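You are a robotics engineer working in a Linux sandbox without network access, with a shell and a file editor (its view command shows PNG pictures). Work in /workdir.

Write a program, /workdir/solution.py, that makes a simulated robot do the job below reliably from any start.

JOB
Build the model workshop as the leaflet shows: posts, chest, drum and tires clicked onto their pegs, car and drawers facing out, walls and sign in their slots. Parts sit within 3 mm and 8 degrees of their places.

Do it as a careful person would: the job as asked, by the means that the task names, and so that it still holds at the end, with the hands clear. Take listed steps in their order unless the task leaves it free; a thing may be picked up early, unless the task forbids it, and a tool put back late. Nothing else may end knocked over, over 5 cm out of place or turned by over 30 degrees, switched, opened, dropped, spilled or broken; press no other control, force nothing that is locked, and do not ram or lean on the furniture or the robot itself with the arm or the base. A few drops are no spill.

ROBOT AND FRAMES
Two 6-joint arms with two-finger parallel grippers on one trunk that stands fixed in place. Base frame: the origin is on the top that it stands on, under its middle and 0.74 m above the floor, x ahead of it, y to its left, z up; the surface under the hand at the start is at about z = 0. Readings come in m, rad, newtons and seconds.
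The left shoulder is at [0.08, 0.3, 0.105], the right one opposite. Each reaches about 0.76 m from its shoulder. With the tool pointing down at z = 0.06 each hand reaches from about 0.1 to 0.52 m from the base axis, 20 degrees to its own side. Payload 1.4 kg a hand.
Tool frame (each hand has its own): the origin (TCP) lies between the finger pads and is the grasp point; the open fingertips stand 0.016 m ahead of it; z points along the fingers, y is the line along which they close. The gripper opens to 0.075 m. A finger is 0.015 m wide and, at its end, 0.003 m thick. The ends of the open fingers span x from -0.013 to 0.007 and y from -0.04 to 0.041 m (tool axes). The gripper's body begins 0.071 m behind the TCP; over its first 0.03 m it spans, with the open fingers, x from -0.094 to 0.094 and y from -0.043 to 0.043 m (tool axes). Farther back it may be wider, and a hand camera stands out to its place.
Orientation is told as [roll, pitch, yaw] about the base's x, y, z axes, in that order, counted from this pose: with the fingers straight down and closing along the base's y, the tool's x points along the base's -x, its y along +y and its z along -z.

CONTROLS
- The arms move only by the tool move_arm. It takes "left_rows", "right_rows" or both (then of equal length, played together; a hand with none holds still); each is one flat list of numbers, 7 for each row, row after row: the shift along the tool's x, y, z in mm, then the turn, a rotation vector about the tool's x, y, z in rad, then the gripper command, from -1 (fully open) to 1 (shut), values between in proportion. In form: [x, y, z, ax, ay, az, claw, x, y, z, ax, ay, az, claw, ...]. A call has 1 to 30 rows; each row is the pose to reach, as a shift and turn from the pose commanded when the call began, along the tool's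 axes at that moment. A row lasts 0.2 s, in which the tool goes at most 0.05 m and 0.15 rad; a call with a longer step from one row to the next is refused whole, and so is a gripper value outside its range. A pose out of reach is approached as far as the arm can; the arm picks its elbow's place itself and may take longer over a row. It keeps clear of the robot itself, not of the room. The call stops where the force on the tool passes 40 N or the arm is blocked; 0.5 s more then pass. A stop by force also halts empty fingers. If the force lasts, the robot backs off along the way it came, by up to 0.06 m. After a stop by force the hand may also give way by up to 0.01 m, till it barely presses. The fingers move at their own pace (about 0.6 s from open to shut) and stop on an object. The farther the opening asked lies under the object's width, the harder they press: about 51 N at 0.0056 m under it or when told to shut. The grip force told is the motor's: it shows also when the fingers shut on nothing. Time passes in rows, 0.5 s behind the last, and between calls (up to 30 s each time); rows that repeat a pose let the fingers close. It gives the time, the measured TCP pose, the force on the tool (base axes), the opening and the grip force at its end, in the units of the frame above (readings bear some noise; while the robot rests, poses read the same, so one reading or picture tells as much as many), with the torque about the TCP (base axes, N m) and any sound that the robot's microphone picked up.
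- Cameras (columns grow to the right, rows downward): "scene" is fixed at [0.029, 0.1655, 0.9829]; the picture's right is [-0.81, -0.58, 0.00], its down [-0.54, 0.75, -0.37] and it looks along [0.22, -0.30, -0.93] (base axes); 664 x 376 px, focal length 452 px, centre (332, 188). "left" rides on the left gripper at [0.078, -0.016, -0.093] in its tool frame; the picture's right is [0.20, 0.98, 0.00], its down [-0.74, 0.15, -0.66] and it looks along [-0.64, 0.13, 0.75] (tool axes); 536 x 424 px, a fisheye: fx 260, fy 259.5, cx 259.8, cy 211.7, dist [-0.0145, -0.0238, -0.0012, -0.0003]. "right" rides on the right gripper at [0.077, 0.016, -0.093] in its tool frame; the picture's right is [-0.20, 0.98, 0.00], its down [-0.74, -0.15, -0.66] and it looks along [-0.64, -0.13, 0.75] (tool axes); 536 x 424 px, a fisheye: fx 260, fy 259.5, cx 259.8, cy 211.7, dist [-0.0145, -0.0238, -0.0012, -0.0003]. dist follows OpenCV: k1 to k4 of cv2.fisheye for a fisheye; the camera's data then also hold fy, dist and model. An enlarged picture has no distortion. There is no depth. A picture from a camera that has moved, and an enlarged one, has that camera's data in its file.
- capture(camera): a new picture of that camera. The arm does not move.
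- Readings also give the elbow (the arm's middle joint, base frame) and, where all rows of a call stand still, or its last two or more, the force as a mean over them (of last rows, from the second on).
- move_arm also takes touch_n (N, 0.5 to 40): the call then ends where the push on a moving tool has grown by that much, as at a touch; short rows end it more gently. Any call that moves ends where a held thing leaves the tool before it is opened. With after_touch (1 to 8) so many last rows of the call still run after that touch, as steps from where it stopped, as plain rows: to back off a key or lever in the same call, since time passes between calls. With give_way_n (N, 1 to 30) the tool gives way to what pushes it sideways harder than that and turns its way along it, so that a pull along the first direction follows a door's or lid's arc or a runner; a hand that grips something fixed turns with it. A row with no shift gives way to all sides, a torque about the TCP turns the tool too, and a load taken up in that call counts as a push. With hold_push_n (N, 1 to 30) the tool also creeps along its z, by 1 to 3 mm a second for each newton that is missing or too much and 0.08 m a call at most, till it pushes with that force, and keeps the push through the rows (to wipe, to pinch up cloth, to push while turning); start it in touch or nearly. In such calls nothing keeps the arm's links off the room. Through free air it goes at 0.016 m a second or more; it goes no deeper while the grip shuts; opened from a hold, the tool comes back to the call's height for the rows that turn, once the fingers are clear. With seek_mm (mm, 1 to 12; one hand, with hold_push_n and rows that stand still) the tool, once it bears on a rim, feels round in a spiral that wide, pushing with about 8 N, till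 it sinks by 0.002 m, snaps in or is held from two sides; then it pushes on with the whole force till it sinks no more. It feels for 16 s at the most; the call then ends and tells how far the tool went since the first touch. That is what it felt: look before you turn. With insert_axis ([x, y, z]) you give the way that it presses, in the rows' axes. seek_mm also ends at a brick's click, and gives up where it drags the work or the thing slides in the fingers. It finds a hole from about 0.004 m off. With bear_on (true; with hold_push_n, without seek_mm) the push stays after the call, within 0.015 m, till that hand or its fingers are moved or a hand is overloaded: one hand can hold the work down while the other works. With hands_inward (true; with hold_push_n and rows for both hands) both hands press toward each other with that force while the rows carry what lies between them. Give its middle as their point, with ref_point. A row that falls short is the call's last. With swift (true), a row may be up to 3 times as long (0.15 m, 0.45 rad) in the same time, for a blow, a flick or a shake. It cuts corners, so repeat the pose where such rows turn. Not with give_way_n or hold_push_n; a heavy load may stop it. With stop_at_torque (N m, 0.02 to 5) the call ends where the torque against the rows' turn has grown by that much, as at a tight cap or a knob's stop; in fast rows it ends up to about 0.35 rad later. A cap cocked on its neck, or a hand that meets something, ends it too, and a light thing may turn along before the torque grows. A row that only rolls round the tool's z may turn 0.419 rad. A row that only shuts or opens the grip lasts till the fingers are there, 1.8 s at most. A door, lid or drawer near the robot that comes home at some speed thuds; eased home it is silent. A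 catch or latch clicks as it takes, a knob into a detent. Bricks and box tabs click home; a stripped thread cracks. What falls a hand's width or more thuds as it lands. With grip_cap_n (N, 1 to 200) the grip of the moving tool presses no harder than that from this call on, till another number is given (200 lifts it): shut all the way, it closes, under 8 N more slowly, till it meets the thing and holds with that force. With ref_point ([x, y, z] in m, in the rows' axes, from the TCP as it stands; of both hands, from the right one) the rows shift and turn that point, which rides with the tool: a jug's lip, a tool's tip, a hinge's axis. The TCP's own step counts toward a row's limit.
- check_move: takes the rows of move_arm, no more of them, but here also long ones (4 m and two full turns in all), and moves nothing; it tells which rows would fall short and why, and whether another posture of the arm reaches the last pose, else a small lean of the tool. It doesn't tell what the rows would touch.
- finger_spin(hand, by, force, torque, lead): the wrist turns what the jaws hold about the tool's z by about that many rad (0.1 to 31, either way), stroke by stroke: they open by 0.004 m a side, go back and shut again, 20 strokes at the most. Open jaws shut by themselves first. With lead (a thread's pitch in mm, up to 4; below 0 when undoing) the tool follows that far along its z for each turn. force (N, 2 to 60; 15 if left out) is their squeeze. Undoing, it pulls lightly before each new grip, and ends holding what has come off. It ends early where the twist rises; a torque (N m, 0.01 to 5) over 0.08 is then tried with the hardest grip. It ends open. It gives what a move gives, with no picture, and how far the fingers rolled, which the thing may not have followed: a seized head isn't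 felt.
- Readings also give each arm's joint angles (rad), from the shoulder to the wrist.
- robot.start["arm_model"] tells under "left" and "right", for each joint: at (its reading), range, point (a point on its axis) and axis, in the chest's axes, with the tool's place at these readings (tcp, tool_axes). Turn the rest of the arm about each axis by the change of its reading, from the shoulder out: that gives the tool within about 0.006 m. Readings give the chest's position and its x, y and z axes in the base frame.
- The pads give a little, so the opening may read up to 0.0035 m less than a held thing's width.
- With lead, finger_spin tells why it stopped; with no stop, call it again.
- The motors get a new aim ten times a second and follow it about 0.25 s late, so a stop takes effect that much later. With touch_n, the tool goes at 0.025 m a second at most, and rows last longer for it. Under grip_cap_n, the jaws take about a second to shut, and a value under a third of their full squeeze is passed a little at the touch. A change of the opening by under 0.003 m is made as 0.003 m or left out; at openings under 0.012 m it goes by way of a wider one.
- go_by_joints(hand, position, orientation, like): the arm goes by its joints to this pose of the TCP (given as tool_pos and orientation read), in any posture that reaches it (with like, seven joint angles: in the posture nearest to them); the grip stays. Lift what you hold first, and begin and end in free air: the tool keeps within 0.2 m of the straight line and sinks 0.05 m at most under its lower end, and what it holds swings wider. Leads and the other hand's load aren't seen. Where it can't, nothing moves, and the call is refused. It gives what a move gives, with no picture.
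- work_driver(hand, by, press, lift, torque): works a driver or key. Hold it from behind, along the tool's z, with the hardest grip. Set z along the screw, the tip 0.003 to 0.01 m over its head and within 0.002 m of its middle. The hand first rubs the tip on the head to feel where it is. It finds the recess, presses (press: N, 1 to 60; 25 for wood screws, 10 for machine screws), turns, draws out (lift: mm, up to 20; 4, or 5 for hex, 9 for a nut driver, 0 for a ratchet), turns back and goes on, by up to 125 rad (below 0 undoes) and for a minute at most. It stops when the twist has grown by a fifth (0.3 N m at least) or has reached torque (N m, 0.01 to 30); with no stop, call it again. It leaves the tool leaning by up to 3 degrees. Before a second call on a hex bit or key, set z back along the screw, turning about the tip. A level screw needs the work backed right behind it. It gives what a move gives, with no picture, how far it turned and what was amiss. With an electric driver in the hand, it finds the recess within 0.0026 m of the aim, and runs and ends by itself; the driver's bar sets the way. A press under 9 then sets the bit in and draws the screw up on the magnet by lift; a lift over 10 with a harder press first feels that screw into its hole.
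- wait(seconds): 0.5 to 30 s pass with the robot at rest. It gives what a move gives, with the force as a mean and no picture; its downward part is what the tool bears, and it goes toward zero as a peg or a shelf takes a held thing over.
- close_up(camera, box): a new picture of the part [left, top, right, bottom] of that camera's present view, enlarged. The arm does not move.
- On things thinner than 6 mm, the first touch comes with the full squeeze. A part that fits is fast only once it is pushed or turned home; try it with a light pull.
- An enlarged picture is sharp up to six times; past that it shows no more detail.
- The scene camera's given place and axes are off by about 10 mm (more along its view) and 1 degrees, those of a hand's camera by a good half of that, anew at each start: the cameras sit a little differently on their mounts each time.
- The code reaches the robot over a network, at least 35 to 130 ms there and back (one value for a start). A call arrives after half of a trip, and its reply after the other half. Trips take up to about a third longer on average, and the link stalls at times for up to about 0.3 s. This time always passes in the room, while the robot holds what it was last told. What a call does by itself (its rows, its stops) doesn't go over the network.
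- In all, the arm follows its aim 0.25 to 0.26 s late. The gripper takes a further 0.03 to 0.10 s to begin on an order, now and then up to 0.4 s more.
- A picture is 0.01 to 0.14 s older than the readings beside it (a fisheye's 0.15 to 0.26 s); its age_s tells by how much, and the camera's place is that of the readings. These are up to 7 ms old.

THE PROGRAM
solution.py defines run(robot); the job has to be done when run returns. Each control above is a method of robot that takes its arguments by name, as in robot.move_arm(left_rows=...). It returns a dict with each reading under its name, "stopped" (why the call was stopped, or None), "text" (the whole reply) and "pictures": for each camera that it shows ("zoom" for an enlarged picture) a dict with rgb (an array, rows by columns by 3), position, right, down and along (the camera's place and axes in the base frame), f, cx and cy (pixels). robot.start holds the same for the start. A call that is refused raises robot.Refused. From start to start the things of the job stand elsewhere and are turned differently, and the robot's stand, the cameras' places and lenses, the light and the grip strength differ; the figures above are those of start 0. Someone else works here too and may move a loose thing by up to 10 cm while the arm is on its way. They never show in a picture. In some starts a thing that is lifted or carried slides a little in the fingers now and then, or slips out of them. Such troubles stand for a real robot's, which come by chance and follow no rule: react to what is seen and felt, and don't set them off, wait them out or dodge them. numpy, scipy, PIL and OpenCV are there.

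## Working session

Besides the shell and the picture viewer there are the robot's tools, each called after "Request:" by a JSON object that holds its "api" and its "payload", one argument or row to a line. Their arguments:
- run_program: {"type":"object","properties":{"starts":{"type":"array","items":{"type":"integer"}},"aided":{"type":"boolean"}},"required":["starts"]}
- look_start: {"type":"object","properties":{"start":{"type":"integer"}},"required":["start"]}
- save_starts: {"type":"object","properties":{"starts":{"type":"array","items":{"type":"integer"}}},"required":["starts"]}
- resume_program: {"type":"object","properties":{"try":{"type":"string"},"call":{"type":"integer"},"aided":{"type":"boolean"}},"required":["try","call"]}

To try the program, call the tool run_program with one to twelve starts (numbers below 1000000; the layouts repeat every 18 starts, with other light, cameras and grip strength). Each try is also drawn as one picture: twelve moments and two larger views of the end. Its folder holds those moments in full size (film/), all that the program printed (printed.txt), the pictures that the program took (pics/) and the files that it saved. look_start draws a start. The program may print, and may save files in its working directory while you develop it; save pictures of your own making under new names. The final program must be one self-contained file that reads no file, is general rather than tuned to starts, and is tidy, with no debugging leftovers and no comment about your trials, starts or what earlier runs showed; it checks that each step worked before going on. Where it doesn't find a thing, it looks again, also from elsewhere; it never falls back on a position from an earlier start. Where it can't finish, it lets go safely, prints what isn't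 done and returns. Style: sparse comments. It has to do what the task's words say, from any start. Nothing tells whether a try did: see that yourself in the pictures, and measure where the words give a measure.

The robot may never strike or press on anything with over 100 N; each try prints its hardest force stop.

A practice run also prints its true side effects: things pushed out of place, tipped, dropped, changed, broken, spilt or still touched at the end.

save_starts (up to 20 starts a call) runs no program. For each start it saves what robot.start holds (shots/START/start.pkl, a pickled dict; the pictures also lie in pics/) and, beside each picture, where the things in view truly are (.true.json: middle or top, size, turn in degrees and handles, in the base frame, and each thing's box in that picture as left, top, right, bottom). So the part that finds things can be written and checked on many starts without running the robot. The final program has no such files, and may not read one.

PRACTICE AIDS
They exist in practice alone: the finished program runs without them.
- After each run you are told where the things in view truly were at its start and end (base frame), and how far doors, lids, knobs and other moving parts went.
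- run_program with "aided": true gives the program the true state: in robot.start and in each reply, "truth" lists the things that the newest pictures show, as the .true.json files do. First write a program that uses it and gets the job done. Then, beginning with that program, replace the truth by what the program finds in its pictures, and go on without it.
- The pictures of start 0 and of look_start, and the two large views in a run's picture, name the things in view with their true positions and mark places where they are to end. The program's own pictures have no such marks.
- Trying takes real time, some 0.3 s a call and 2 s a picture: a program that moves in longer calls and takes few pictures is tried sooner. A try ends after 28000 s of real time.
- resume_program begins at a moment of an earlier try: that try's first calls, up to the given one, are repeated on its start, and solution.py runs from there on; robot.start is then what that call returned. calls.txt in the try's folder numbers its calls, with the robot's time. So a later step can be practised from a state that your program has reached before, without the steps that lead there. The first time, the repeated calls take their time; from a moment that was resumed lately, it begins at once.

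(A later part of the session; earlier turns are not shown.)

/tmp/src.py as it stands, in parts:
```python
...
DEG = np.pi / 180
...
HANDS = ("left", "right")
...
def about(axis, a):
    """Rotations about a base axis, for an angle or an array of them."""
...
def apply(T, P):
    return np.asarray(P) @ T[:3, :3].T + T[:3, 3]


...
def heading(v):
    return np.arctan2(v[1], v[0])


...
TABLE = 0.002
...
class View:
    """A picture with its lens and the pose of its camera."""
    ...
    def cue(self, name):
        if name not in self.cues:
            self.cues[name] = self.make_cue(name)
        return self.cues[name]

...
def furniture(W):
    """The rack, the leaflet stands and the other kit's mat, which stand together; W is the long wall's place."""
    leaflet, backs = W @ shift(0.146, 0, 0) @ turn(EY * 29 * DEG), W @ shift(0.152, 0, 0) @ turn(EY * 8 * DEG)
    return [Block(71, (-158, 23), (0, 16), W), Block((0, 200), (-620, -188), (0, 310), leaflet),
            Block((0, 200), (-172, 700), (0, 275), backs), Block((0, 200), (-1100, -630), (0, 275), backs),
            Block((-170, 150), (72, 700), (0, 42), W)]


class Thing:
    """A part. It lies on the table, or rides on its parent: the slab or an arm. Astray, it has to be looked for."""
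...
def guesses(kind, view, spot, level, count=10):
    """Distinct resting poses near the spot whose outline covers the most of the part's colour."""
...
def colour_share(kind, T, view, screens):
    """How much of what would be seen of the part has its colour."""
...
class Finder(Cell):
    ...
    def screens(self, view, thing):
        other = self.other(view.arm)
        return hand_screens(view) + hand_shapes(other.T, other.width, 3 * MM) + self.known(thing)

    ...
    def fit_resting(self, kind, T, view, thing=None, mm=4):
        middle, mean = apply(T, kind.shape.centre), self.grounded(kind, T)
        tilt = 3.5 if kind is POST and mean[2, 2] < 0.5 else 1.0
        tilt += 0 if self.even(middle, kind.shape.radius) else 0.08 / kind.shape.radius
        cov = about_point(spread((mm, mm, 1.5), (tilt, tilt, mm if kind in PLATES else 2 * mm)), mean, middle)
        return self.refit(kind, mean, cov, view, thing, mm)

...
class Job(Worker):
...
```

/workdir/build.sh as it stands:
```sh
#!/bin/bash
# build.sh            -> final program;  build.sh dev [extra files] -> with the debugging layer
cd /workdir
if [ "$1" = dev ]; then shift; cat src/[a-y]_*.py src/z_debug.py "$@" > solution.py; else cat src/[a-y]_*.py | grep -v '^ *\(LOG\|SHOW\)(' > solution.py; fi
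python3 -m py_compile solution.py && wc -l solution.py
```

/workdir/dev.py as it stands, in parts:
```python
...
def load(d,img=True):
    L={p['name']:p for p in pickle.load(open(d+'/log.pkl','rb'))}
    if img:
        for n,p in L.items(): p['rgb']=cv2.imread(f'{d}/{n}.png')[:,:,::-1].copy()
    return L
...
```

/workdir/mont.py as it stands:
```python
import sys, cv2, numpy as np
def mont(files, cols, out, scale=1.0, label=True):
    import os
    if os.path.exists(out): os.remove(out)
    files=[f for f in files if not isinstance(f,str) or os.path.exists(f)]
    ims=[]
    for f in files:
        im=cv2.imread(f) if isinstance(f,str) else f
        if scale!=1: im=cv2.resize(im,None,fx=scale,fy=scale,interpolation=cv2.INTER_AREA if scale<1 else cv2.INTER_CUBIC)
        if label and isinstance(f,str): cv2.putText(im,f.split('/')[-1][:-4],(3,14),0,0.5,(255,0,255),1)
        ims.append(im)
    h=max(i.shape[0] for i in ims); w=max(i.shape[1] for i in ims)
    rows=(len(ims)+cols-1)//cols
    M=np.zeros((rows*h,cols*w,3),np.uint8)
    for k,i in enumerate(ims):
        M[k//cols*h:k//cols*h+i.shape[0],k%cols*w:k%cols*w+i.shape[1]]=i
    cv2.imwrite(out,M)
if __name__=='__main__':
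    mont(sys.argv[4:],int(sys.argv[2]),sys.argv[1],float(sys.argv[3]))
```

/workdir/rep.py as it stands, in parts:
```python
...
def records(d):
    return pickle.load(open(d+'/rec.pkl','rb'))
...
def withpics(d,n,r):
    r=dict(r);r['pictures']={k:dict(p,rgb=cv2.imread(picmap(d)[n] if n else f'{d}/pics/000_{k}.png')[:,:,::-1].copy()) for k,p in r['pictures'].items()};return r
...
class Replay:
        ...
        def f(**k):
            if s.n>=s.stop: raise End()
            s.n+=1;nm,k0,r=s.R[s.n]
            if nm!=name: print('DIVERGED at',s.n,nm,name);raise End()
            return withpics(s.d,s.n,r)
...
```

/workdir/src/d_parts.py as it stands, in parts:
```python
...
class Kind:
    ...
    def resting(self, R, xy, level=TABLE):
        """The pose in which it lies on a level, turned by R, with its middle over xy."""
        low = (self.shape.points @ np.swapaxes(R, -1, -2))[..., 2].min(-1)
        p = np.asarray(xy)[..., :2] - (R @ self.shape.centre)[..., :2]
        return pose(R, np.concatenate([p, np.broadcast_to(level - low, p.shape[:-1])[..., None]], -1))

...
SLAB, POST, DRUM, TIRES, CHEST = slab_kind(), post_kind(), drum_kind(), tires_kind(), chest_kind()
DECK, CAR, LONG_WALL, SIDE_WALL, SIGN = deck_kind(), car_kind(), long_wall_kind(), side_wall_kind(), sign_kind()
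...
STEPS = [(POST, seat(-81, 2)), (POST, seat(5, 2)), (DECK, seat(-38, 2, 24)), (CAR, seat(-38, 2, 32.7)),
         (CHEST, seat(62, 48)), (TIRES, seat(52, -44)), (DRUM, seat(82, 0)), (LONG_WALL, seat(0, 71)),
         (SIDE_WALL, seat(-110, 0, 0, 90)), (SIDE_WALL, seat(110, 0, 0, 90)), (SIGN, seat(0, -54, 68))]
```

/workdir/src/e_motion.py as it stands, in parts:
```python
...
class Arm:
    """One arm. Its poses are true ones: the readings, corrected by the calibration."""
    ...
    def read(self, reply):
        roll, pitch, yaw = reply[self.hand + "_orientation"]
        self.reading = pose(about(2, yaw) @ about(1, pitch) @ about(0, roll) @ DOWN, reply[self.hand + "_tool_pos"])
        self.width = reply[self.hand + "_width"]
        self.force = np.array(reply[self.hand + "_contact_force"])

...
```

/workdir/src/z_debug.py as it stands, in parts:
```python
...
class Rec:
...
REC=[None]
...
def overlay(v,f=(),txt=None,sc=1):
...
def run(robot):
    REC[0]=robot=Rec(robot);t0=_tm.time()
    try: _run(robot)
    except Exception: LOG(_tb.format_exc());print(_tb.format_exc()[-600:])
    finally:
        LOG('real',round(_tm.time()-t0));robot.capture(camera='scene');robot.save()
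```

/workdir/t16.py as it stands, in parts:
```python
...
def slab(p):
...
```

```bash
cd /workdir && ./build.sh dev
```

```text
2299 solution.py
```

Request:
{"api": "run_program", "payload": {
  "starts": [0,1,2,6,7,9],
  "aided": true
}}

```text
start 0: the program ran to its end; ended at 1110 s after 789 calls; force stops 0; side effects: none; picture: runs/016_start0/film.png
truly, at the start (base frame, m): workshop floor slab middle [0.355, -0.037, 0.013], turned -95.0 degrees; long brick wall middle [0.4, 0.268, 0.051], turned -6.0 degrees; notched brick wall middle [0.396, 0.223, 0.051], turned -6.0 degrees; notched brick wall middle [0.391, 0.178, 0.051], turned -6.0 degrees; workshop sign middle [0.387, 0.133, 0.021], turned -6.0 degrees; lift deck middle [0.322, -0.242, 0.009], turned -111.0 degrees; show coupe middle [0.199, -0.368, 0.015], turned -98.0 degrees; lift post middle [0.178, -0.081, 0.007], turned 13.0 degrees; lift post middle [0.368, -0.361, 0.009], turned 112.0 degrees; tool chest middle [0.474, -0.095, 0.01], turned 129.0 degrees; oil drum middle [0.46, -0.255, 0.01], turned 149.0 degrees; tire stack middle [0.443, -0.371, 0.013], turned 31.0 degrees; dashboard middle [0.421, 0.374, 0.017], turned -96.0 degrees; windshield middle [0.326, 0.378, 0.015], turned -96.0 degrees; push bar middle [0.507, 0.38, 0.01], turned -96.0 degrees; pickup bed middle [0.429, 0.458, 0.014], turned -96.0 degrees
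truly, at the end (base frame, m): workshop floor slab middle [0.355, -0.037, 0.013], turned -95.0 degrees; long brick wall middle [0.429, -0.043, 0.053], turned -95.0 degrees; notched brick wall middle [0.364, 0.072, 0.053], turned -5.0 degrees; notched brick wall middle [0.346, -0.147, 0.053], turned -5.0 degrees; workshop sign middle [0.301, -0.033, 0.1], turned -95.0 degrees; lift deck middle [0.36, 0.0, 0.049], turned -95.0 degrees; show coupe middle [0.361, 0.0, 0.065], turned 176.0 degrees; lift post middle [0.357, -0.042, 0.04], turned 71.0 degrees; lift post middle [0.364, 0.043, 0.04], turned 163.0 degrees; tool chest middle [0.398, -0.103, 0.032], turned -95.0 degrees; oil drum middle [0.349, -0.119, 0.029], turned 147.0 degrees; tire stack middle [0.307, -0.085, 0.029], turned 83.0 degrees; windshield middle [0.326, 0.378, 0.015], turned -96.0 degrees; open cab middle [0.335, 0.468, 0.019], turned -96.0 degrees; dashboard middle [0.421, 0.374, 0.017], turned -96.0 degrees; pickup bed middle [0.429, 0.458, 0.014], turned -96.0 degrees
the post slipped out of the hand
the workshop is built

start 1: the program ran to its end; ended at 1381 s after 1003 calls; force stops 0; side effects: none; picture: runs/016_start1/film.png
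truly, at the start (base frame, m): workshop floor slab middle [0.191, 0.057, 0.013], turned -179.0 degrees; long brick wall middle [0.339, 0.296, 0.051], turned -4.0 degrees; notched brick wall middle [0.335, 0.251, 0.051], turned -4.0 degrees; notched brick wall middle [0.332, 0.206, 0.051], turned -4.0 degrees; workshop sign middle [0.328, 0.161, 0.021], turned -4.0 degrees; lift deck middle [0.358, -0.136, 0.009], turned -171.0 degrees; show coupe middle [0.21, -0.211, 0.016], turned -24.0 degrees; lift post middle [0.149, -0.12, 0.007], turned 146.0 degrees; lift post middle [0.188, -0.336, 0.009], turned -6.0 degrees; tool chest middle [0.371, 0.044, 0.01], turned 138.0 degrees; oil drum middle [0.341, -0.341, 0.01], turned -51.0 degrees; tire stack middle [0.362, -0.234, 0.013], turned 130.0 degrees; dashboard middle [0.357, 0.402, 0.017], turned -94.0 degrees; windshield middle [0.261, 0.404, 0.015], turned -94.0 degrees; open cab middle [0.268, 0.494, 0.019], turned -94.0 degrees; model workshop leaflet middle [0.551, -0.124, 0.133], turned -94.0 degrees
truly, at the end (base frame, m): workshop floor slab middle [0.191, 0.057, 0.013], turned -179.0 degrees; long brick wall middle [0.192, -0.017, 0.053], turned 1.0 degrees; notched brick wall middle [0.301, 0.058, 0.053], turned -89.0 degrees; notched brick wall middle [0.081, 0.055, 0.053], turned -89.0 degrees; workshop sign middle [0.189, 0.111, 0.1], turned 1.0 degrees; lift deck middle [0.23, 0.056, 0.049], turned -179.0 degrees; show coupe middle [0.23, 0.057, 0.065], turned 91.0 degrees; lift post middle [0.186, 0.055, 0.04], turned -162.0 degrees; lift post middle [0.272, 0.056, 0.04], turned -50.0 degrees; tool chest middle [0.13, 0.008, 0.032], turned -179.0 degrees; oil drum middle [0.109, 0.056, 0.029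], turned -48.0 degrees; tire stack middle [0.138, 0.1, 0.029], turned 61.0 degrees; windshield middle [0.261, 0.404, 0.015], turned -94.0 degrees; open cab middle [0.268, 0.494, 0.019], turned -94.0 degrees; dashboard middle [0.357, 0.402, 0.017], turned -94.0 degrees; pickup bed middle [0.363, 0.487, 0.014], turned -94.0 degrees
the chest did not stay as it was put
the side wall does not go into its place
the workshop is built

start 2: the program ran to its end; ended at 1091 s after 792 calls; force stops 0; side effects: none; picture: runs/016_start2/film.png
truly, at the start (base frame, m): workshop floor slab middle [0.232, 0.05, 0.013], turned 157.0 degrees; long brick wall middle [0.314, 0.36, 0.051], turned 7.0 degrees; notched brick wall middle [0.32, 0.315, 0.051], turned 7.0 degrees; notched brick wall middle [0.325, 0.271, 0.051], turned 7.0 degrees; workshop sign middle [0.331, 0.226, 0.021], turned 7.0 degrees; lift deck middle [0.422, -0.171, 0.009], turned -73.0 degrees; show coupe middle [0.415, -0.289, 0.016], turned -163.0 degrees; lift post middle [0.454, 0.078, 0.009], turned 51.0 degrees; lift post middle [0.269, -0.25, 0.009], turned -174.0 degrees; tool chest middle [0.474, -0.062, 0.01], turned 76.0 degrees; oil drum middle [0.262, -0.134, 0.01], turned -173.0 degrees; tire stack middle [0.502, -0.272, 0.013], turned -57.0 degrees; flat box leaflet middle [0.549, 0.431, 0.133], turned 97.0 degrees; dashboard middle [0.311, 0.468, 0.017], turned -83.0 degrees; push bar middle [0.394, 0.493, 0.01], turned -83.0 degrees; windshield middle [0.217, 0.451, 0.015], turned -83.0 degrees
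truly, at the end (base frame, m): workshop floor slab middle [0.232, 0.05, 0.013], turned 157.0 degrees; long brick wall middle [0.204, -0.015, 0.053], turned -23.0 degrees; notched brick wall middle [0.334, 0.007, 0.053], turned -113.0 degrees; notched brick wall middle [0.131, 0.094, 0.053], turned -113.0 degrees; workshop sign middle [0.253, 0.1, 0.1], turned -23.0 degrees; lift deck middle [0.266, 0.033, 0.049], turned -23.0 degrees; show coupe middle [0.265, 0.034, 0.065], turned 66.0 degrees; lift post middle [0.227, 0.051, 0.04], turned 98.0 degrees; lift post middle [0.306, 0.017, 0.04], turned 50.0 degrees; tool chest middle [0.156, 0.031, 0.032], turned 157.0 degrees; oil drum middle [0.157, 0.083, 0.029], turned 166.0 degrees; tire stack middle [0.201, 0.111, 0.029], turned 17.0 degrees; windshield middle [0.217, 0.451, 0.015], turned -83.0 degrees; dashboard middle [0.311, 0.468, 0.017], turned -83.0 degrees; open cab middle [0.207, 0.541, 0.019], turned -83.0 degrees; pickup bed middle [0.301, 0.552, 0.014], turned -83.0 degrees
the workshop is built

start 6: the program ran to its end; ended at 1451 s after 1149 calls; force stops 0; side effects: none; picture: runs/016_start6/film.png
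truly, at the start (base frame, m): workshop floor slab middle [0.288, 0.073, 0.013], turned -168.0 degrees; long brick wall middle [0.338, 0.402, 0.051], turned 1.0 degrees; notched brick wall middle [0.339, 0.357, 0.051], turned 1.0 degrees; notched brick wall middle [0.34, 0.312, 0.051], turned 1.0 degrees; workshop sign middle [0.341, 0.267, 0.021], turned 1.0 degrees; lift deck middle [0.32, -0.126, 0.009], turned -83.0 degrees; show coupe middle [0.3, -0.255, 0.015], turned -107.0 degrees; lift post middle [0.137, 0.197, 0.007], turned -17.0 degrees; lift post middle [0.461, 0.067, 0.009], turned -166.0 degrees; oil drum middle [0.386, -0.25, 0.01], turned -75.0 degrees; tire stack middle [0.454, -0.122, 0.013], turned 112.0 degrees; model workshop leaflet middle [0.59, 0.004, 0.133], turned -89.0 degrees; flat box leaflet middle [0.578, 0.449, 0.133], turned 91.0 degrees; dashboard middle [0.346, 0.51, 0.017], turned -89.0 degrees; push bar middle [0.431, 0.526, 0.01], turned -89.0 degrees; windshield middle [0.251, 0.503, 0.015], turned -89.0 degrees
truly, at the end (base frame, m): workshop floor slab middle [0.288, 0.072, 0.013], turned -168.0 degrees; long brick wall middle [0.302, 0.003, 0.053], turned 12.0 degrees; notched brick wall middle [0.396, 0.095, 0.053], turned -78.0 degrees; notched brick wall middle [0.181, 0.05, 0.053], turned -78.0 degrees; workshop sign middle [0.277, 0.125, 0.1], turned 12.0 degrees; lift deck middle [0.326, 0.078, 0.049], turned 11.0 degrees; show coupe middle [0.3, -0.255, 0.015], turned -112.0 degrees; lift post middle [0.284, 0.069, 0.04], turned 78.0 degrees; lift post middle [0.368, 0.087, 0.04], turned -35.0 degrees; tool chest middle [0.237, 0.013, 0.032], turned -168.0 degrees; oil drum middle [0.208, 0.056, 0.029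], turned -145.0 degrees; tire stack middle [0.229, 0.105, 0.029], turned 172.0 degrees; windshield middle [0.251, 0.503, 0.015], turned -89.0 degrees; dashboard middle [0.346, 0.51, 0.017], turned -89.0 degrees; open cab middle [0.249, 0.593, 0.019], turned -89.0 degrees; pickup bed middle [0.344, 0.595, 0.014], turned -89.0 degrees
the car slipped out of the hand
a car was not found
the long wall does not go into its place
not done: car

start 7: the program ran to its end; ended at 1413 s after 1132 calls; force stops 0; side effects: none; picture: runs/016_start7/film.png
truly, at the start (base frame, m): workshop floor slab middle [0.326, 0.055, 0.013], turned 3.0 degrees; long brick wall middle [0.353, 0.374, 0.051], turned 2.0 degrees; notched brick wall middle [0.355, 0.329, 0.051], turned 2.0 degrees; notched brick wall middle [0.357, 0.284, 0.051], turned 2.0 degrees; workshop sign middle [0.359, 0.239, 0.021], turned 2.0 degrees; lift deck middle [0.399, -0.104, 0.009], turned -84.0 degrees; show coupe middle [0.389, -0.272, 0.016], turned -32.0 degrees; lift post middle [0.48, 0.081, 0.009], turned -10.0 degrees; lift post middle [0.289, -0.185, 0.009], turned -115.0 degrees; tool chest middle [0.22, -0.11, 0.009], turned -24.0 degrees; oil drum middle [0.477, -0.01, 0.01], turned 72.0 degrees; tire stack middle [0.294, -0.247, 0.013], turned -48.0 degrees; dashboard middle [0.359, 0.481, 0.017], turned -88.0 degrees; flat box leaflet middle [0.593, 0.426, 0.133], turned 92.0 degrees; windshield middle [0.264, 0.473, 0.015], turned -88.0 degrees; push bar middle [0.443, 0.5, 0.01], turned -88.0 degrees
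truly, at the end (base frame, m): workshop floor slab middle [0.326, 0.057, 0.013], turned 3.0 degrees; long brick wall middle [0.321, 0.131, 0.053], turned 3.0 degrees; notched brick wall middle [0.436, 0.064, 0.053], turned 93.0 degrees; notched brick wall middle [0.216, 0.05, 0.053], turned 93.0 degrees; workshop sign middle [0.328, 0.003, 0.1], turned 4.0 degrees; lift deck middle [0.288, 0.057, 0.049], turned 3.0 degrees; show coupe middle [0.288, 0.056, 0.065], turned -86.0 degrees; lift post middle [0.245, 0.054, 0.04], turned -62.0 degrees; lift post middle [0.331, 0.06, 0.04], turned -98.0 degrees; tool chest middle [0.385, 0.109, 0.032], turned 4.0 degrees; oil drum middle [0.408, 0.062, 0.029], turned 30.0 degrees; tire stack middle [0.38, 0.016, 0.029], turned -66.0 degrees; dashboard middle [0.359, 0.481, 0.017], turned -88.0 degrees; pickup bed middle [0.356, 0.566, 0.014], turned -88.0 degrees; push bar middle [0.443, 0.5, 0.01], turned -88.0 degrees; fuel tank middle [0.44, 0.58, 0.014], turned -88.0 degrees
the workshop is built

start 9: the program ran to its end; ended at 1324 s after 995 calls; force stops 0; side effects: none; picture: runs/016_start9/film.png
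truly, at the start (base frame, m): workshop floor slab middle [0.293, 0.024, 0.013], turned -90.0 degrees; long brick wall middle [0.327, 0.334, 0.051], turned -1.0 degrees; notched brick wall middle [0.326, 0.289, 0.051], turned -1.0 degrees; notched brick wall middle [0.326, 0.244, 0.051], turned -1.0 degrees; workshop sign middle [0.334, 0.369, 0.016], turned -3.0 degrees; lift deck middle [0.307, -0.166, 0.009], turned -91.0 degrees; show coupe middle [0.327, -0.302, 0.015], turned 111.0 degrees; lift post middle [0.169, 0.155, 0.007], turned 32.0 degrees; lift post middle [0.416, -0.25, 0.009], turned 31.0 degrees; tool chest middle [0.393, -0.159, 0.016], turned -93.0 degrees; oil drum middle [0.434, -0.085, 0.01], turned -93.0 degrees; dashboard middle [0.339, 0.441, 0.017], turned -91.0 degrees; windshield middle [0.244, 0.438, 0.015], turned -91.0 degrees; push bar middle [0.424, 0.455, 0.01], turned -91.0 degrees; open cab middle [0.246, 0.528, 0.019], turned -91.0 degrees; pickup bed middle [0.341, 0.526, 0.014], turned -91.0 degrees
truly, at the end (base frame, m): workshop floor slab middle [0.293, 0.024, 0.013], turned -90.0 degrees; long brick wall middle [0.364, 0.024, 0.053], turned -90.0 degrees; notched brick wall middle [0.293, 0.134, 0.053], turned 0.0 degrees; notched brick wall middle [0.293, -0.086, 0.053], turned 0.0 degrees; workshop sign middle [0.334, 0.369, 0.016], turned -3.0 degrees; lift deck middle [0.295, 0.061, 0.049], turned -90.0 degrees; show coupe middle [0.295, 0.062, 0.065], turned -180.0 degrees; lift post middle [0.295, 0.019, 0.04], turned -141.0 degrees; tool chest middle [0.393, -0.159, 0.016], turned -93.0 degrees; oil drum middle [0.293, -0.058, 0.029], turned -152.0 degrees; tire stack middle [0.249, -0.028, 0.029], turned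 -8.0 degrees; windshield middle [0.244, 0.438, 0.015], turned -91.0 degrees; dashboard middle [0.339, 0.441, 0.017], turned -91.0 degrees; open cab middle [0.246, 0.528, 0.019], turned -91.0 degrees; pickup bed middle [0.341, 0.526, 0.014], turned -91.0 degrees; push bar middle [0.424, 0.455, 0.01], turned -91.0 degrees
a sign was not found
a chest was not found
the long wall does not go into its place
not done: chest, sign
```

```bash
cd /workdir && cat > sm.sh <<'E'
#!/bin/bash
# short story of runs
for d in runs/$1*; do echo "## $d $(grep -h ' real ' $d/log.txt | tail -1) $(grep -h misfit $d/log.txt|cut -d']' -f2-)"; grep -h "HOME\|TROUBLE\|FATAL\|stuck\|no plan\|STOP\|thud\|Error" $d/log.txt | grep -v "sank and bears" | sed -E 's/^\[([0-9]+) [0-9]+s\] HOME (.*) ([0-9])$/\2:\3/; s/^\[([0-9]+) [0-9]+s\] /\n  @\1 /; s/stopped in row [0-9]+ //' | cut -c1-90 | tr '\n' ' ' | sed 's/   */ | /g'; echo; done
E
chmod +x sm.sh; ./sm.sh 016
```

```text
## runs/016_start0 [788 1109s] real 2603  misfit 46 []
post:0 | @170 STOP (right hand): the held thing left the tool; the commanded pose is now the | @170 TROUBLE the post slipped out of the hand post:0 deck:0 car:2 chest:0 tires:0 drum:0 long wall:0 side wall:0 side wall:1 sign:1 
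## runs/016_start1 [1002 1381s] real 3446  misfit 57 []
post:0 post:0 deck:0 car:0 | @296 TROUBLE the chest did not stay as it was put chest:0 tires:1 drum:0 long wall:1 | @903 TROUBLE the side wall does not go into its place side wall:0 side wall:0 sign:0 
## runs/016_start2 [791 1091s] real 2509  misfit 56 [2, 5, 6]
post:0 post:0 deck:0 car:4 chest:0 tires:0 drum:1 long wall:0 side wall:0 side wall:0 sign:0 
## runs/016_start6 [1148 1451s] real 3436  misfit 60 []
post:0 post:1 deck:0 | @280 STOP (right hand): the held thing left the tool; the commanded pose is now the | @280 TROUBLE the car slipped out of the hand | @333 ==== stuck car chest:0 tires:1 drum:0 | @925 TROUBLE the long wall does not go into its place long wall:1 side wall:0 side wall:0 sign:0 
## runs/016_start7 [1131 1413s] real 3595  misfit 56 []
post:0 post:0 deck:0 car:2 chest:2 tires:2 drum:0 long wall:1 side wall:0 side wall:3 sign:0 
## runs/016_start9 [994 1324s] real 3028  misfit 47 []
post:0 post:0 deck:0 car:2 | @443 ==== stuck chest tires:0 drum:0 | @793 TROUBLE the long wall does not go into its place long wall:0 side wall:1 side wall:0 | @993 ==== stuck sign 
```

View /workdir/runs/016_start0/film.png

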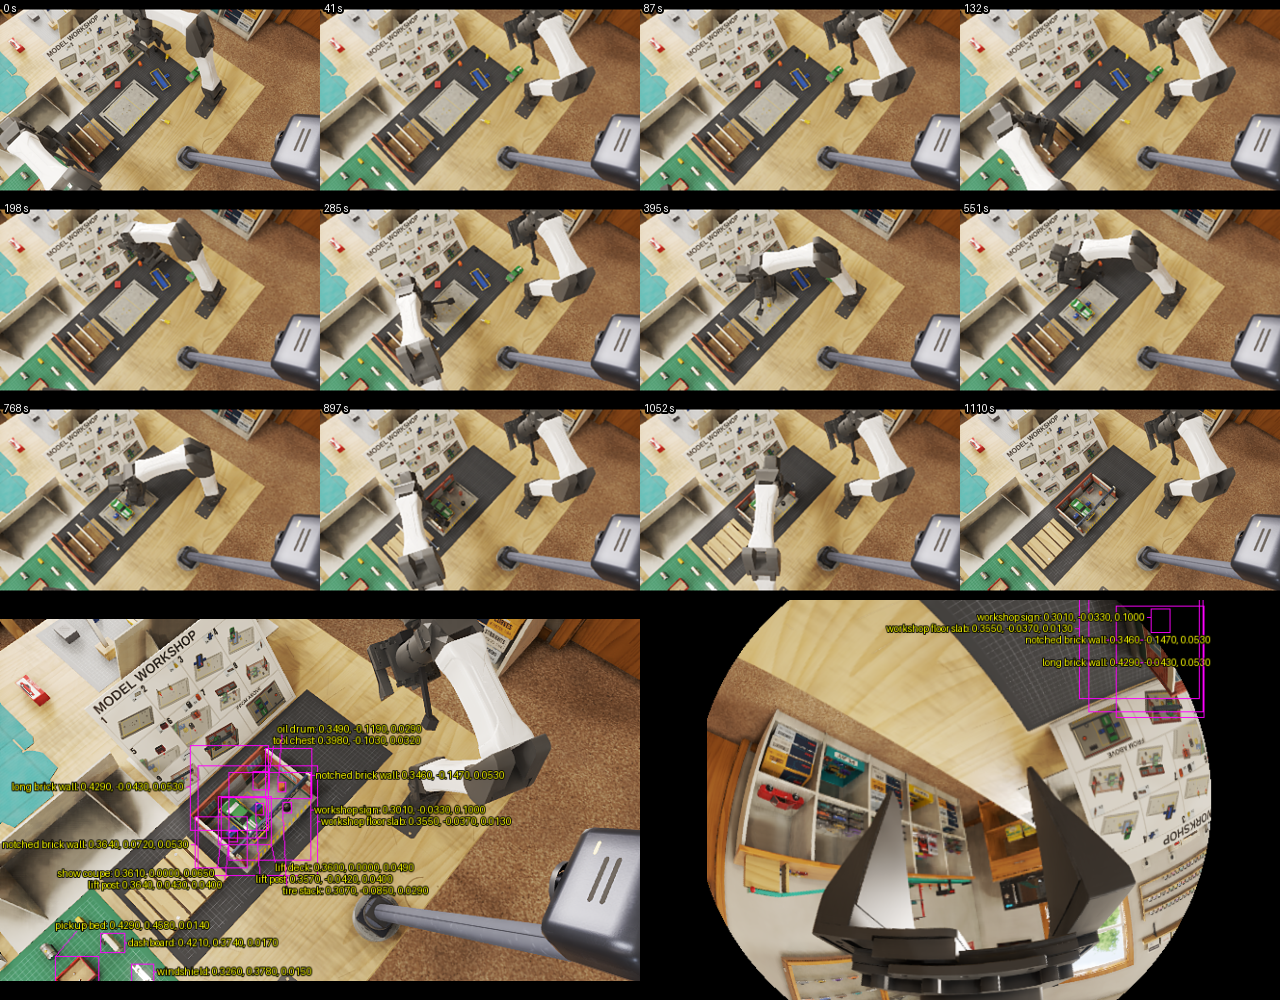

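```bash
cd /workdir && cat > lg.sh <<'E'
#!/bin/bash
# lg.sh 16_6 lo hi [pattern]
d=$(ls -d runs/$(printf %03d ${1%_*})_start${1#*_}); awk -v a=$2 -v b=$3 '{n=substr($1,2)+0} n>=a&&n<=b' $d/log.txt | grep -E "${4:-.}" | sed -E 's/^\[([0-9]+) [0-9]+s\]/\1/; s/  +/ /g; s/\[ /[/g; s/share //' | cut -c1-170
E
chmod +x lg.sh; ./lg.sh 16_6 40 110 "car"; ./lg.sh 16_6 268 333; echo; ./lg.sh 16_9 40 260 "sign|chest"
```

```text
70 spots car [[0.302, -0.246, 0.014]]
72 first car 0.70 n 624 [-191, -42, -36, 270]
72 identified car 270 [0.298 -0.256 0.017] [-0.03 0.013 0.999] [0.955 -0.295 -0.03 ]
268 gauge deck 0.82 n 751 [0.12 0.25 -0.26 0.16 -0.13 -0.07]
269 slab 0.96 n 618 [0.39 -0.59 -0.06 -0.17 0.22 0.1 ]
269 eased
269 miss [0.2 -0.46 0.44 0.19 -0.92 -0.21] [-0.63 0.44 -0.3 ] [-2.7 -4.2 -1.9]
269 HOME deck 0
270 opened [-0.49 0.11 0.31 -0.08 0.12 0.32] [-0.3 -0.3 -0.1]
272 slab 0.96 n 791 [-1.01 0.24 0.21 0.21 -0.32 0.14]
273 look deck 0.83 n 775 [0.77 0.02 -0.15 -0.58 0.01 -0.04]
273 inspected deck 0.8 0.5
273 ==== car right spot 2.5 (0, 30) (0, 30) tilt 0
275 look car 0.76 n 572 [1.95 0.27 -2.66 0.23 -1.65 0.13]
279 shut 39.2 [-0.05 0.62 -0.63 -0.11 -0.01 -0. ]
280 STOP stopped in row 5 (right hand): the held thing left the tool; the commanded pose is now the
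280 TROUBLE the car slipped out of the hand
283 spots car [[0.305, -0.236, 0.014]]
299 spots car [[0.297, -0.257, 0.014]]
315 spots car [[0.297, -0.26, 0.014]]
332 spots car [[0.305, -0.243, 0.014]]
333 ==== stuck car
333 ==== chest left spot 3.5 (2, 38) (2, 37) tilt 42

70 none sign 0.00 n 0 [0.326 0.202 0.021]
70 spots sign [[0.308, -0.164, 0.014]]
73 none sign 0.00 n 0 [0.308 -0.164 0.014]
89 spots sign [[0.298, -0.166, 0.014]]
91 none sign 0.00 n 0 [0.298 -0.166 0.014]
107 spots sign [[0.304, -0.165, 0.014]]
124 spots sign [[0.311, -0.164, 0.014]]
128 spots chest [[0.393, -0.171, 0.014], [0.433, -0.1, 0.014]]
130 none chest 0.00 n 0 [0.393 -0.171 0.014]
132 none chest 0.00 n 0 [0.433 -0.1 0.014]
149 spots chest [[0.391, -0.147, 0.014]]
151 none chest 0.00 n 0 [0.391 -0.147 0.014]
168 spots chest [[0.393, -0.16, 0.014], [0.262, -0.494, 0.014]]
170 none chest 0.00 n 0 [0.262 -0.494 0.014]
188 spots chest [[0.394, -0.154, 0.014]]
190 none chest 0.00 n 0 [0.394 -0.154 0.014]
```

```bash
cd /workdir && ls runs/016_start9/pics | head -30 | tr '\n' ' '; python3 - <<'E'
import glob
from mont import mont
d='runs/016_start9/'
fs=sorted(glob.glob(d+'pics/*.png'))
print(len(fs))
sel=[f for f in fs if 39<=int(f.split('/')[-1].split('_')[0])<=46][:0]
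E
cat rep.py | head -40; sed -n 38,56p runs/016_start9/calls.txt | cut -c1-100
```

```text
000_left.json 000_left.png 000_right.json 000_right.png 000_scene.json 000_scene.png 006_left.json 006_left.png 010_zoom.json 010_zoom.png 013_zoom.json 013_zoom.png 015_zoom.json 015_zoom.png 018_zoom.json 018_zoom.png 022_zoom.json 022_zoom.png 025_zoom.json 025_zoom.png 030_zoom.json 030_zoom.png 034_zoom.json 034_zoom.png 037_zoom.json 037_zoom.png 039_zoom.json 039_zoom.png 042_zoom.json 042_zoom.png 379
from dev import *
def records(d):
    return pickle.load(open(d+'/rec.pkl','rb'))
import json
import functools
@functools.cache
def picmap(d):
    calls=[int(l.split()[0]) for l in open(d+'/calls.txt') if l.split()[-1] in('capture','close_up')]
    files=sorted((f for f in glob.glob(d+'/pics/*.png') if '/000_' not in f),key=lambda f:int(f.split('/')[-1].split('_')[0]))
    if len(calls)!=len(files): print('pics',len(calls),len(files))
    return dict(zip(calls,files))
def picfile(d,n):
    f=picmap(d)[n];p=json.load(open(f[:-3]+'json'));p['rgb']=cv2.imread(f)[:,:,::-1].copy();return p
def withpics(d,n,r):
    r=dict(r);r['pictures']={k:dict(p,rgb=cv2.imread(picmap(d)[n] if n else f'{d}/pics/000_{k}.png')[:,:,::-1].copy()) for k,p in r['pictures'].items()};return r
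class End(BaseException): pass
class Replay:
    class Refused(Exception): pass
    replay=1
    def __init__(s,d,stop=None): s.d=d;s.R=records(d);s.n=0;s.start=withpics(d,0,s.R[0][2]);s.stop=stop or len(s.R)-1
    def __getattr__(s,name):
        def f(**k):
            if s.n>=s.stop: raise End()
            s.n+=1;nm,k0,r=s.R[s.n]
            if nm!=name: print('DIVERGED at',s.n,nm,name);raise End()
            return withpics(s.d,s.n,r)
        return f
def saved(d):
    V={}
    for name,x in pickle.load(open(d+'/views.pkl','rb')).items():
        p=picfile(d,x['n']);v=View(p,x['T']);v.__dict__.update(q=x['q'],width=x['width'],hand=x['hand'],mount=x['mount'])
        v.arm=type('A',(),dict(mount=x['mount'],hand=x['hand']))
        V[name]=v
    return V
def calviews(st):
    V=saved(f'runs/010_start{st}');C,slab=pickle.load(open('cal4.pkl','rb'))[st]
    for v in V.values():
        off,mount,dr=C[v.hand];v.T=dr@forward(v.hand,v.q+off)@mount;v.arm.mount=mount
    t=json.load(open(glob.glob(f'shots/{st}/pics/*scene*.true.json')[0]))['things']
    return V,slab,t
38 88.1 s move_arm
39 88.1 s capture
40 90.5 s move_arm
41 90.5 s capture
42 93.3 s move_arm
43 93.4 s capture
44 97.1 s move_arm
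45 100.3 s move_arm
46 100.3 s capture
47 102.7 s move_arm
48 102.8 s capture
49 105.5 s move_arm
50 105.6 s capture
51 108.2 s move_arm
52 108.2 s capture
53 112.6 s move_arm
54 116.8 s move_arm
55 116.8 s close_up
56 118.9 s move_arm
```

```bash
cd /workdir && df -h . | tail -1; du -sh runs/016_start9; cat >> src/z_debug.py <<'E'
SNAPS={}
_view=Arm.view
def _spyview(s,*a,**k):
    v=_view(s,*a,**k);c=s.cell
    SNAPS[REC[0].n]=dict(T=v.T,q=v.q,hand=s.hand,rack=c.rack,arms=[dict(offsets=a.offsets,drift=a.drift,mount=a.mount,reading=a.reading,width=a.width,opening=a.opening,index=a.index) for a in c.arms],
        things=[(t.kind.name,t.local,None if t.parent is None else 'slab' if t.parent is c.slab else t.parent.hand,t.astray,t.seat) for t in c.things],slab=c.slab and c.slab.T)
    return v
Arm.view=_spyview
_save3=Rec.save
def _save4(s):
    _save3(s)
    if s._f: _pk.dump(SNAPS,open('snaps.pkl','wb'))
Rec.save=_save4
E
cat > mksnap.py <<'E'
import sys,io,contextlib
from rep import *
import dev
exec(open('/workdir/src/z_debug.py').read(),dev.__dict__)
for d in sys.argv[1:]:
    dev.SNAPS.clear()
    with contextlib.redirect_stdout(io.StringIO()) as o:
        try: dev.run(Replay(d))
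        except End: pass
    print(d,len(dev.SNAPS),max(dev.SNAPS),o.getvalue()[-80:]);pickle.dump(dev.SNAPS,open(d+'/snaps.pkl','wb'))
E
cat > snap.py <<'E'
from rep import *
import dev
dev.LOG=dev.SHOW=lambda *a:None
KINDS={k.name:k for k in (SLAB,POST,DRUM,TIRES,CHEST,DECK,CAR,LONG_WALL,SIDE_WALL,SIGN)}
def rdir(r): return f'/workdir/runs/{int(r.split("_")[0]):03d}_start{r.split("_")[1]}'
@functools.cache
def snaps(r): return pickle.load(open(rdir(r)+'/snaps.pkl','rb'))
@functools.cache
def recs(r): return records(rdir(r))
def at(r,n):
    "job and view at picture n"
    d=rdir(r);s=snaps(r)[n]
    job=Job(type('R',(),dict(start=withpics(d,0,recs(r)[0][2]),Refused=ZeroDivisionError)))
    for a,x in zip(job.arms,s['arms']): a.__dict__.update(x)
    job.rack=s['rack']
    if job.rack is not None: job.fixed=furniture(job.rack)
    if s['slab'] is not None: job.slab=Thing(SLAB,s['slab'],False)
    for name,local,parent,astray,seat in s['things']:
        t=job.slab if name=='slab' else Thing(KINDS[name],local,astray);t.seat=None if seat is None else next(x for k,x in STEPS if np.allclose(x,seat,atol=2e-3))
        if parent: t.parent=job.slab if parent=='slab' else job.arms[HANDS.index(parent)]
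        if parent in HANDS: t.parent.held=t
        job.things.append(t)
    p=list(withpics(d,n,recs(r)[n][2])['pictures'].values())[0];v=View(p,s['T']);v.arm=job.arms[HANDS.index(s['hand'])];v.q=s['q'];v.width=v.arm.width
    return job,v
def truth(r,n,name): return [t for t in recs(r)[n][2].get('truth',[]) if name in t['name']]
def grid(ims,cols,sc=1,out='v/a.png'):
    ims=[cv2.resize(i,None,fx=sc,fy=sc,interpolation=cv2.INTER_AREA) for i in ims];h=max(i.shape[0] for i in ims);w=max(i.shape[1] for i in ims)
    G=np.zeros((h*-(-len(ims)//cols),w*cols,3),np.uint8)
    for k,i in enumerate(ims): G[k//cols*h:k//cols*h+i.shape[0],k%cols*w:k%cols*w+i.shape[1]]=i if i.ndim==3 else i[...,None]
    cv2.imwrite(out,G)
E
export OMP_NUM_THREADS=1 OPENBLAS_NUM_THREADS=1; time (python3 mksnap.py runs/016_start{0,1,2} & python3 mksnap.py runs/016_start{6,7,9}; wait)
```

```text
/dev/vda        252G  2.8G   79G   4% /
164M	runs/016_start9
runs/016_start6 168 493 ED at 500 close_up move_arm
[499 804s] real 77
DIVERGED at 501 move_arm capture

runs/016_start7 404 1130 [1130 1408s] inspected sign 1.3 0.5
the workshop is built
[1131 1413s] real 163

runs/016_start9 183 500 ED at 508 close_up move_arm
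[507 878s] real 85
DIVERGED at 509 close_up capture

runs/016_start0 257 787 ]
[787 1105s] inspected sign 1.9 0.1
the workshop is built
[788 1109s] real 108

runs/016_start1 155 462 ED at 470 close_up move_arm
[469 790s] real 95
DIVERGED at 471 move_arm capture

runs/016_start2 267 790 ]
[790 1087s] inspected sign 1.3 1.2
the workshop is built
[791 1091s] real 124

real	5m28.702s
user	10m33.264s
sys	0m6.401s
```

```bash
cd /workdir && export OMP_NUM_THREADS=1 OPENBLAS_NUM_THREADS=1; cat > /tmp/a.py <<'E'
from snap import *
ims=[]
for n in (39,41,130):
    j,v=at('16_9',n);ims.append(overlay(v,[]))
for n,c in ((39,'blue'),(41,'blue'),(130,'red')):
    j,v=at('16_9',n);ims.append(np.uint8(v.cue(c)*255))
grid(ims,3)
j,v=at('16_9',130);spot=np.array([0.393,-0.171,0.014])
for T in guesses(CHEST,v,spot,TABLE):
    f=j.fit_resting(CHEST,T,v);print(apply(T,CHEST.shape.centre),T[2,:3],round(heading(T[:,0])/DEG),round(f.share,2),round(f.count),round(colour_share(CHEST,f.T,v,j.screens(v,None)),2))
for a in (-93,87):
    f=j.fit_resting(CHEST,CHEST.resting(about(2,a*DEG),(0.393,-0.159)),v);print(f.share,f.count,f.T[:3,3])
E
PYTHONPATH=. python3 /tmp/a.py
```

```text
Traceback (most recent call last):
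  File "/tmp/a.py", line 1, in <module>
    from snap import *
  File "/workdir/snap.py", line 1, in <module>
    from rep import *
  File "/workdir/rep.py", line 1, in <module>
    from dev import *
  File "/workdir/dev.py", line 3, in <module>
    open('/tmp/src.py','w').write(_src);exec(compile(_src,'/tmp/src.py','exec'))
                                        ~~~~^^^^^^^^^^^^^^^^^^^^^^^^^^^^^^^^^^^^
  File "/tmp/src.py", line 6, in <module>
    import cv2
ModuleNotFoundError: No module named 'cv2'
```

View /workdir/v/a.png

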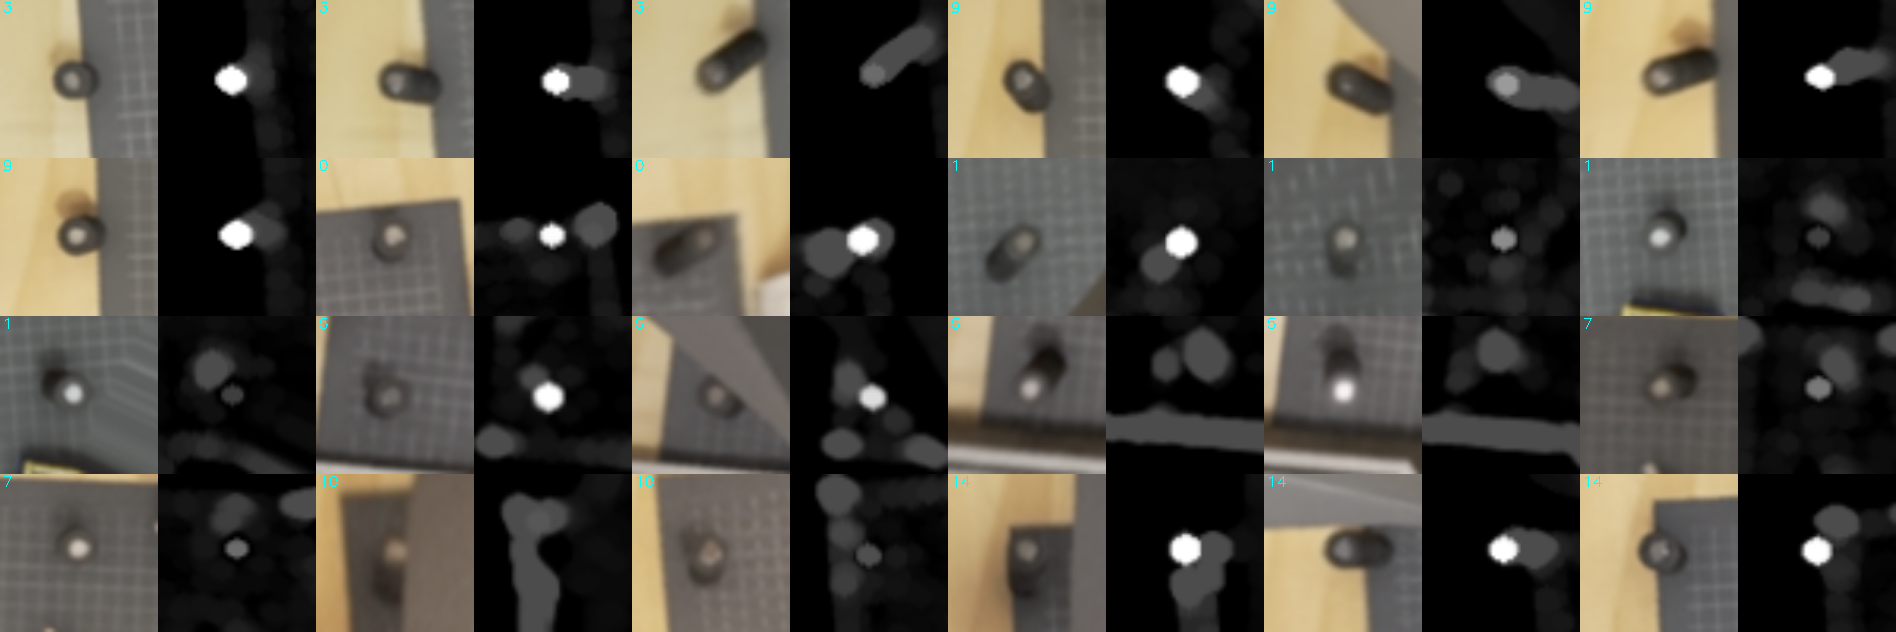

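```bash
cd /workdir && cat > py <<'E'
#!/bin/bash
cd /workdir; export OMP_NUM_THREADS=1 OPENBLAS_NUM_THREADS=1 PYTHONPATH=/workdir:$PYTHONPATH; exec python3 "$@"
E
chmod +x py; ./py /tmp/a.py
```

```text
[ 0.393 -0.162  0.019] [-1.  0.  0.] -90 0.73 128 0.06
[ 0.393 -0.162  0.019] [1. 0. 0.] -90 0.77 114 0.12
[ 0.393 -0.162  0.019] [-1.  0.  0.] 90 0.81 152 0.15
[ 0.393 -0.162  0.019] [1. 0. 0.] 90 0.82 152 0.15
[ 0.394 -0.157  0.016] [0. 0. 1.] 90 0.51 180 0.12
[ 0.394 -0.157  0.016] [ 0.  0. -1.] -90 0.7 177 0.11
[ 0.393 -0.158  0.016] [0. 0. 1.] -90 0.51 179 0.1
[ 0.393 -0.158  0.016] [ 0.  0. -1.] 90 0.62 124 0.1
[ 0.396 -0.166  0.019] [-1.  0.  0.] -130 0.1 17 0.13
[ 0.396 -0.166  0.019] [1. 0. 0.] -130 0.11 20 0.11
0.5097733713829465 179.64413607535033 [ 0.393 -0.158  0.005]
0.5112123669673073 178.77096472846736 [ 0.393 -0.158  0.005]
```

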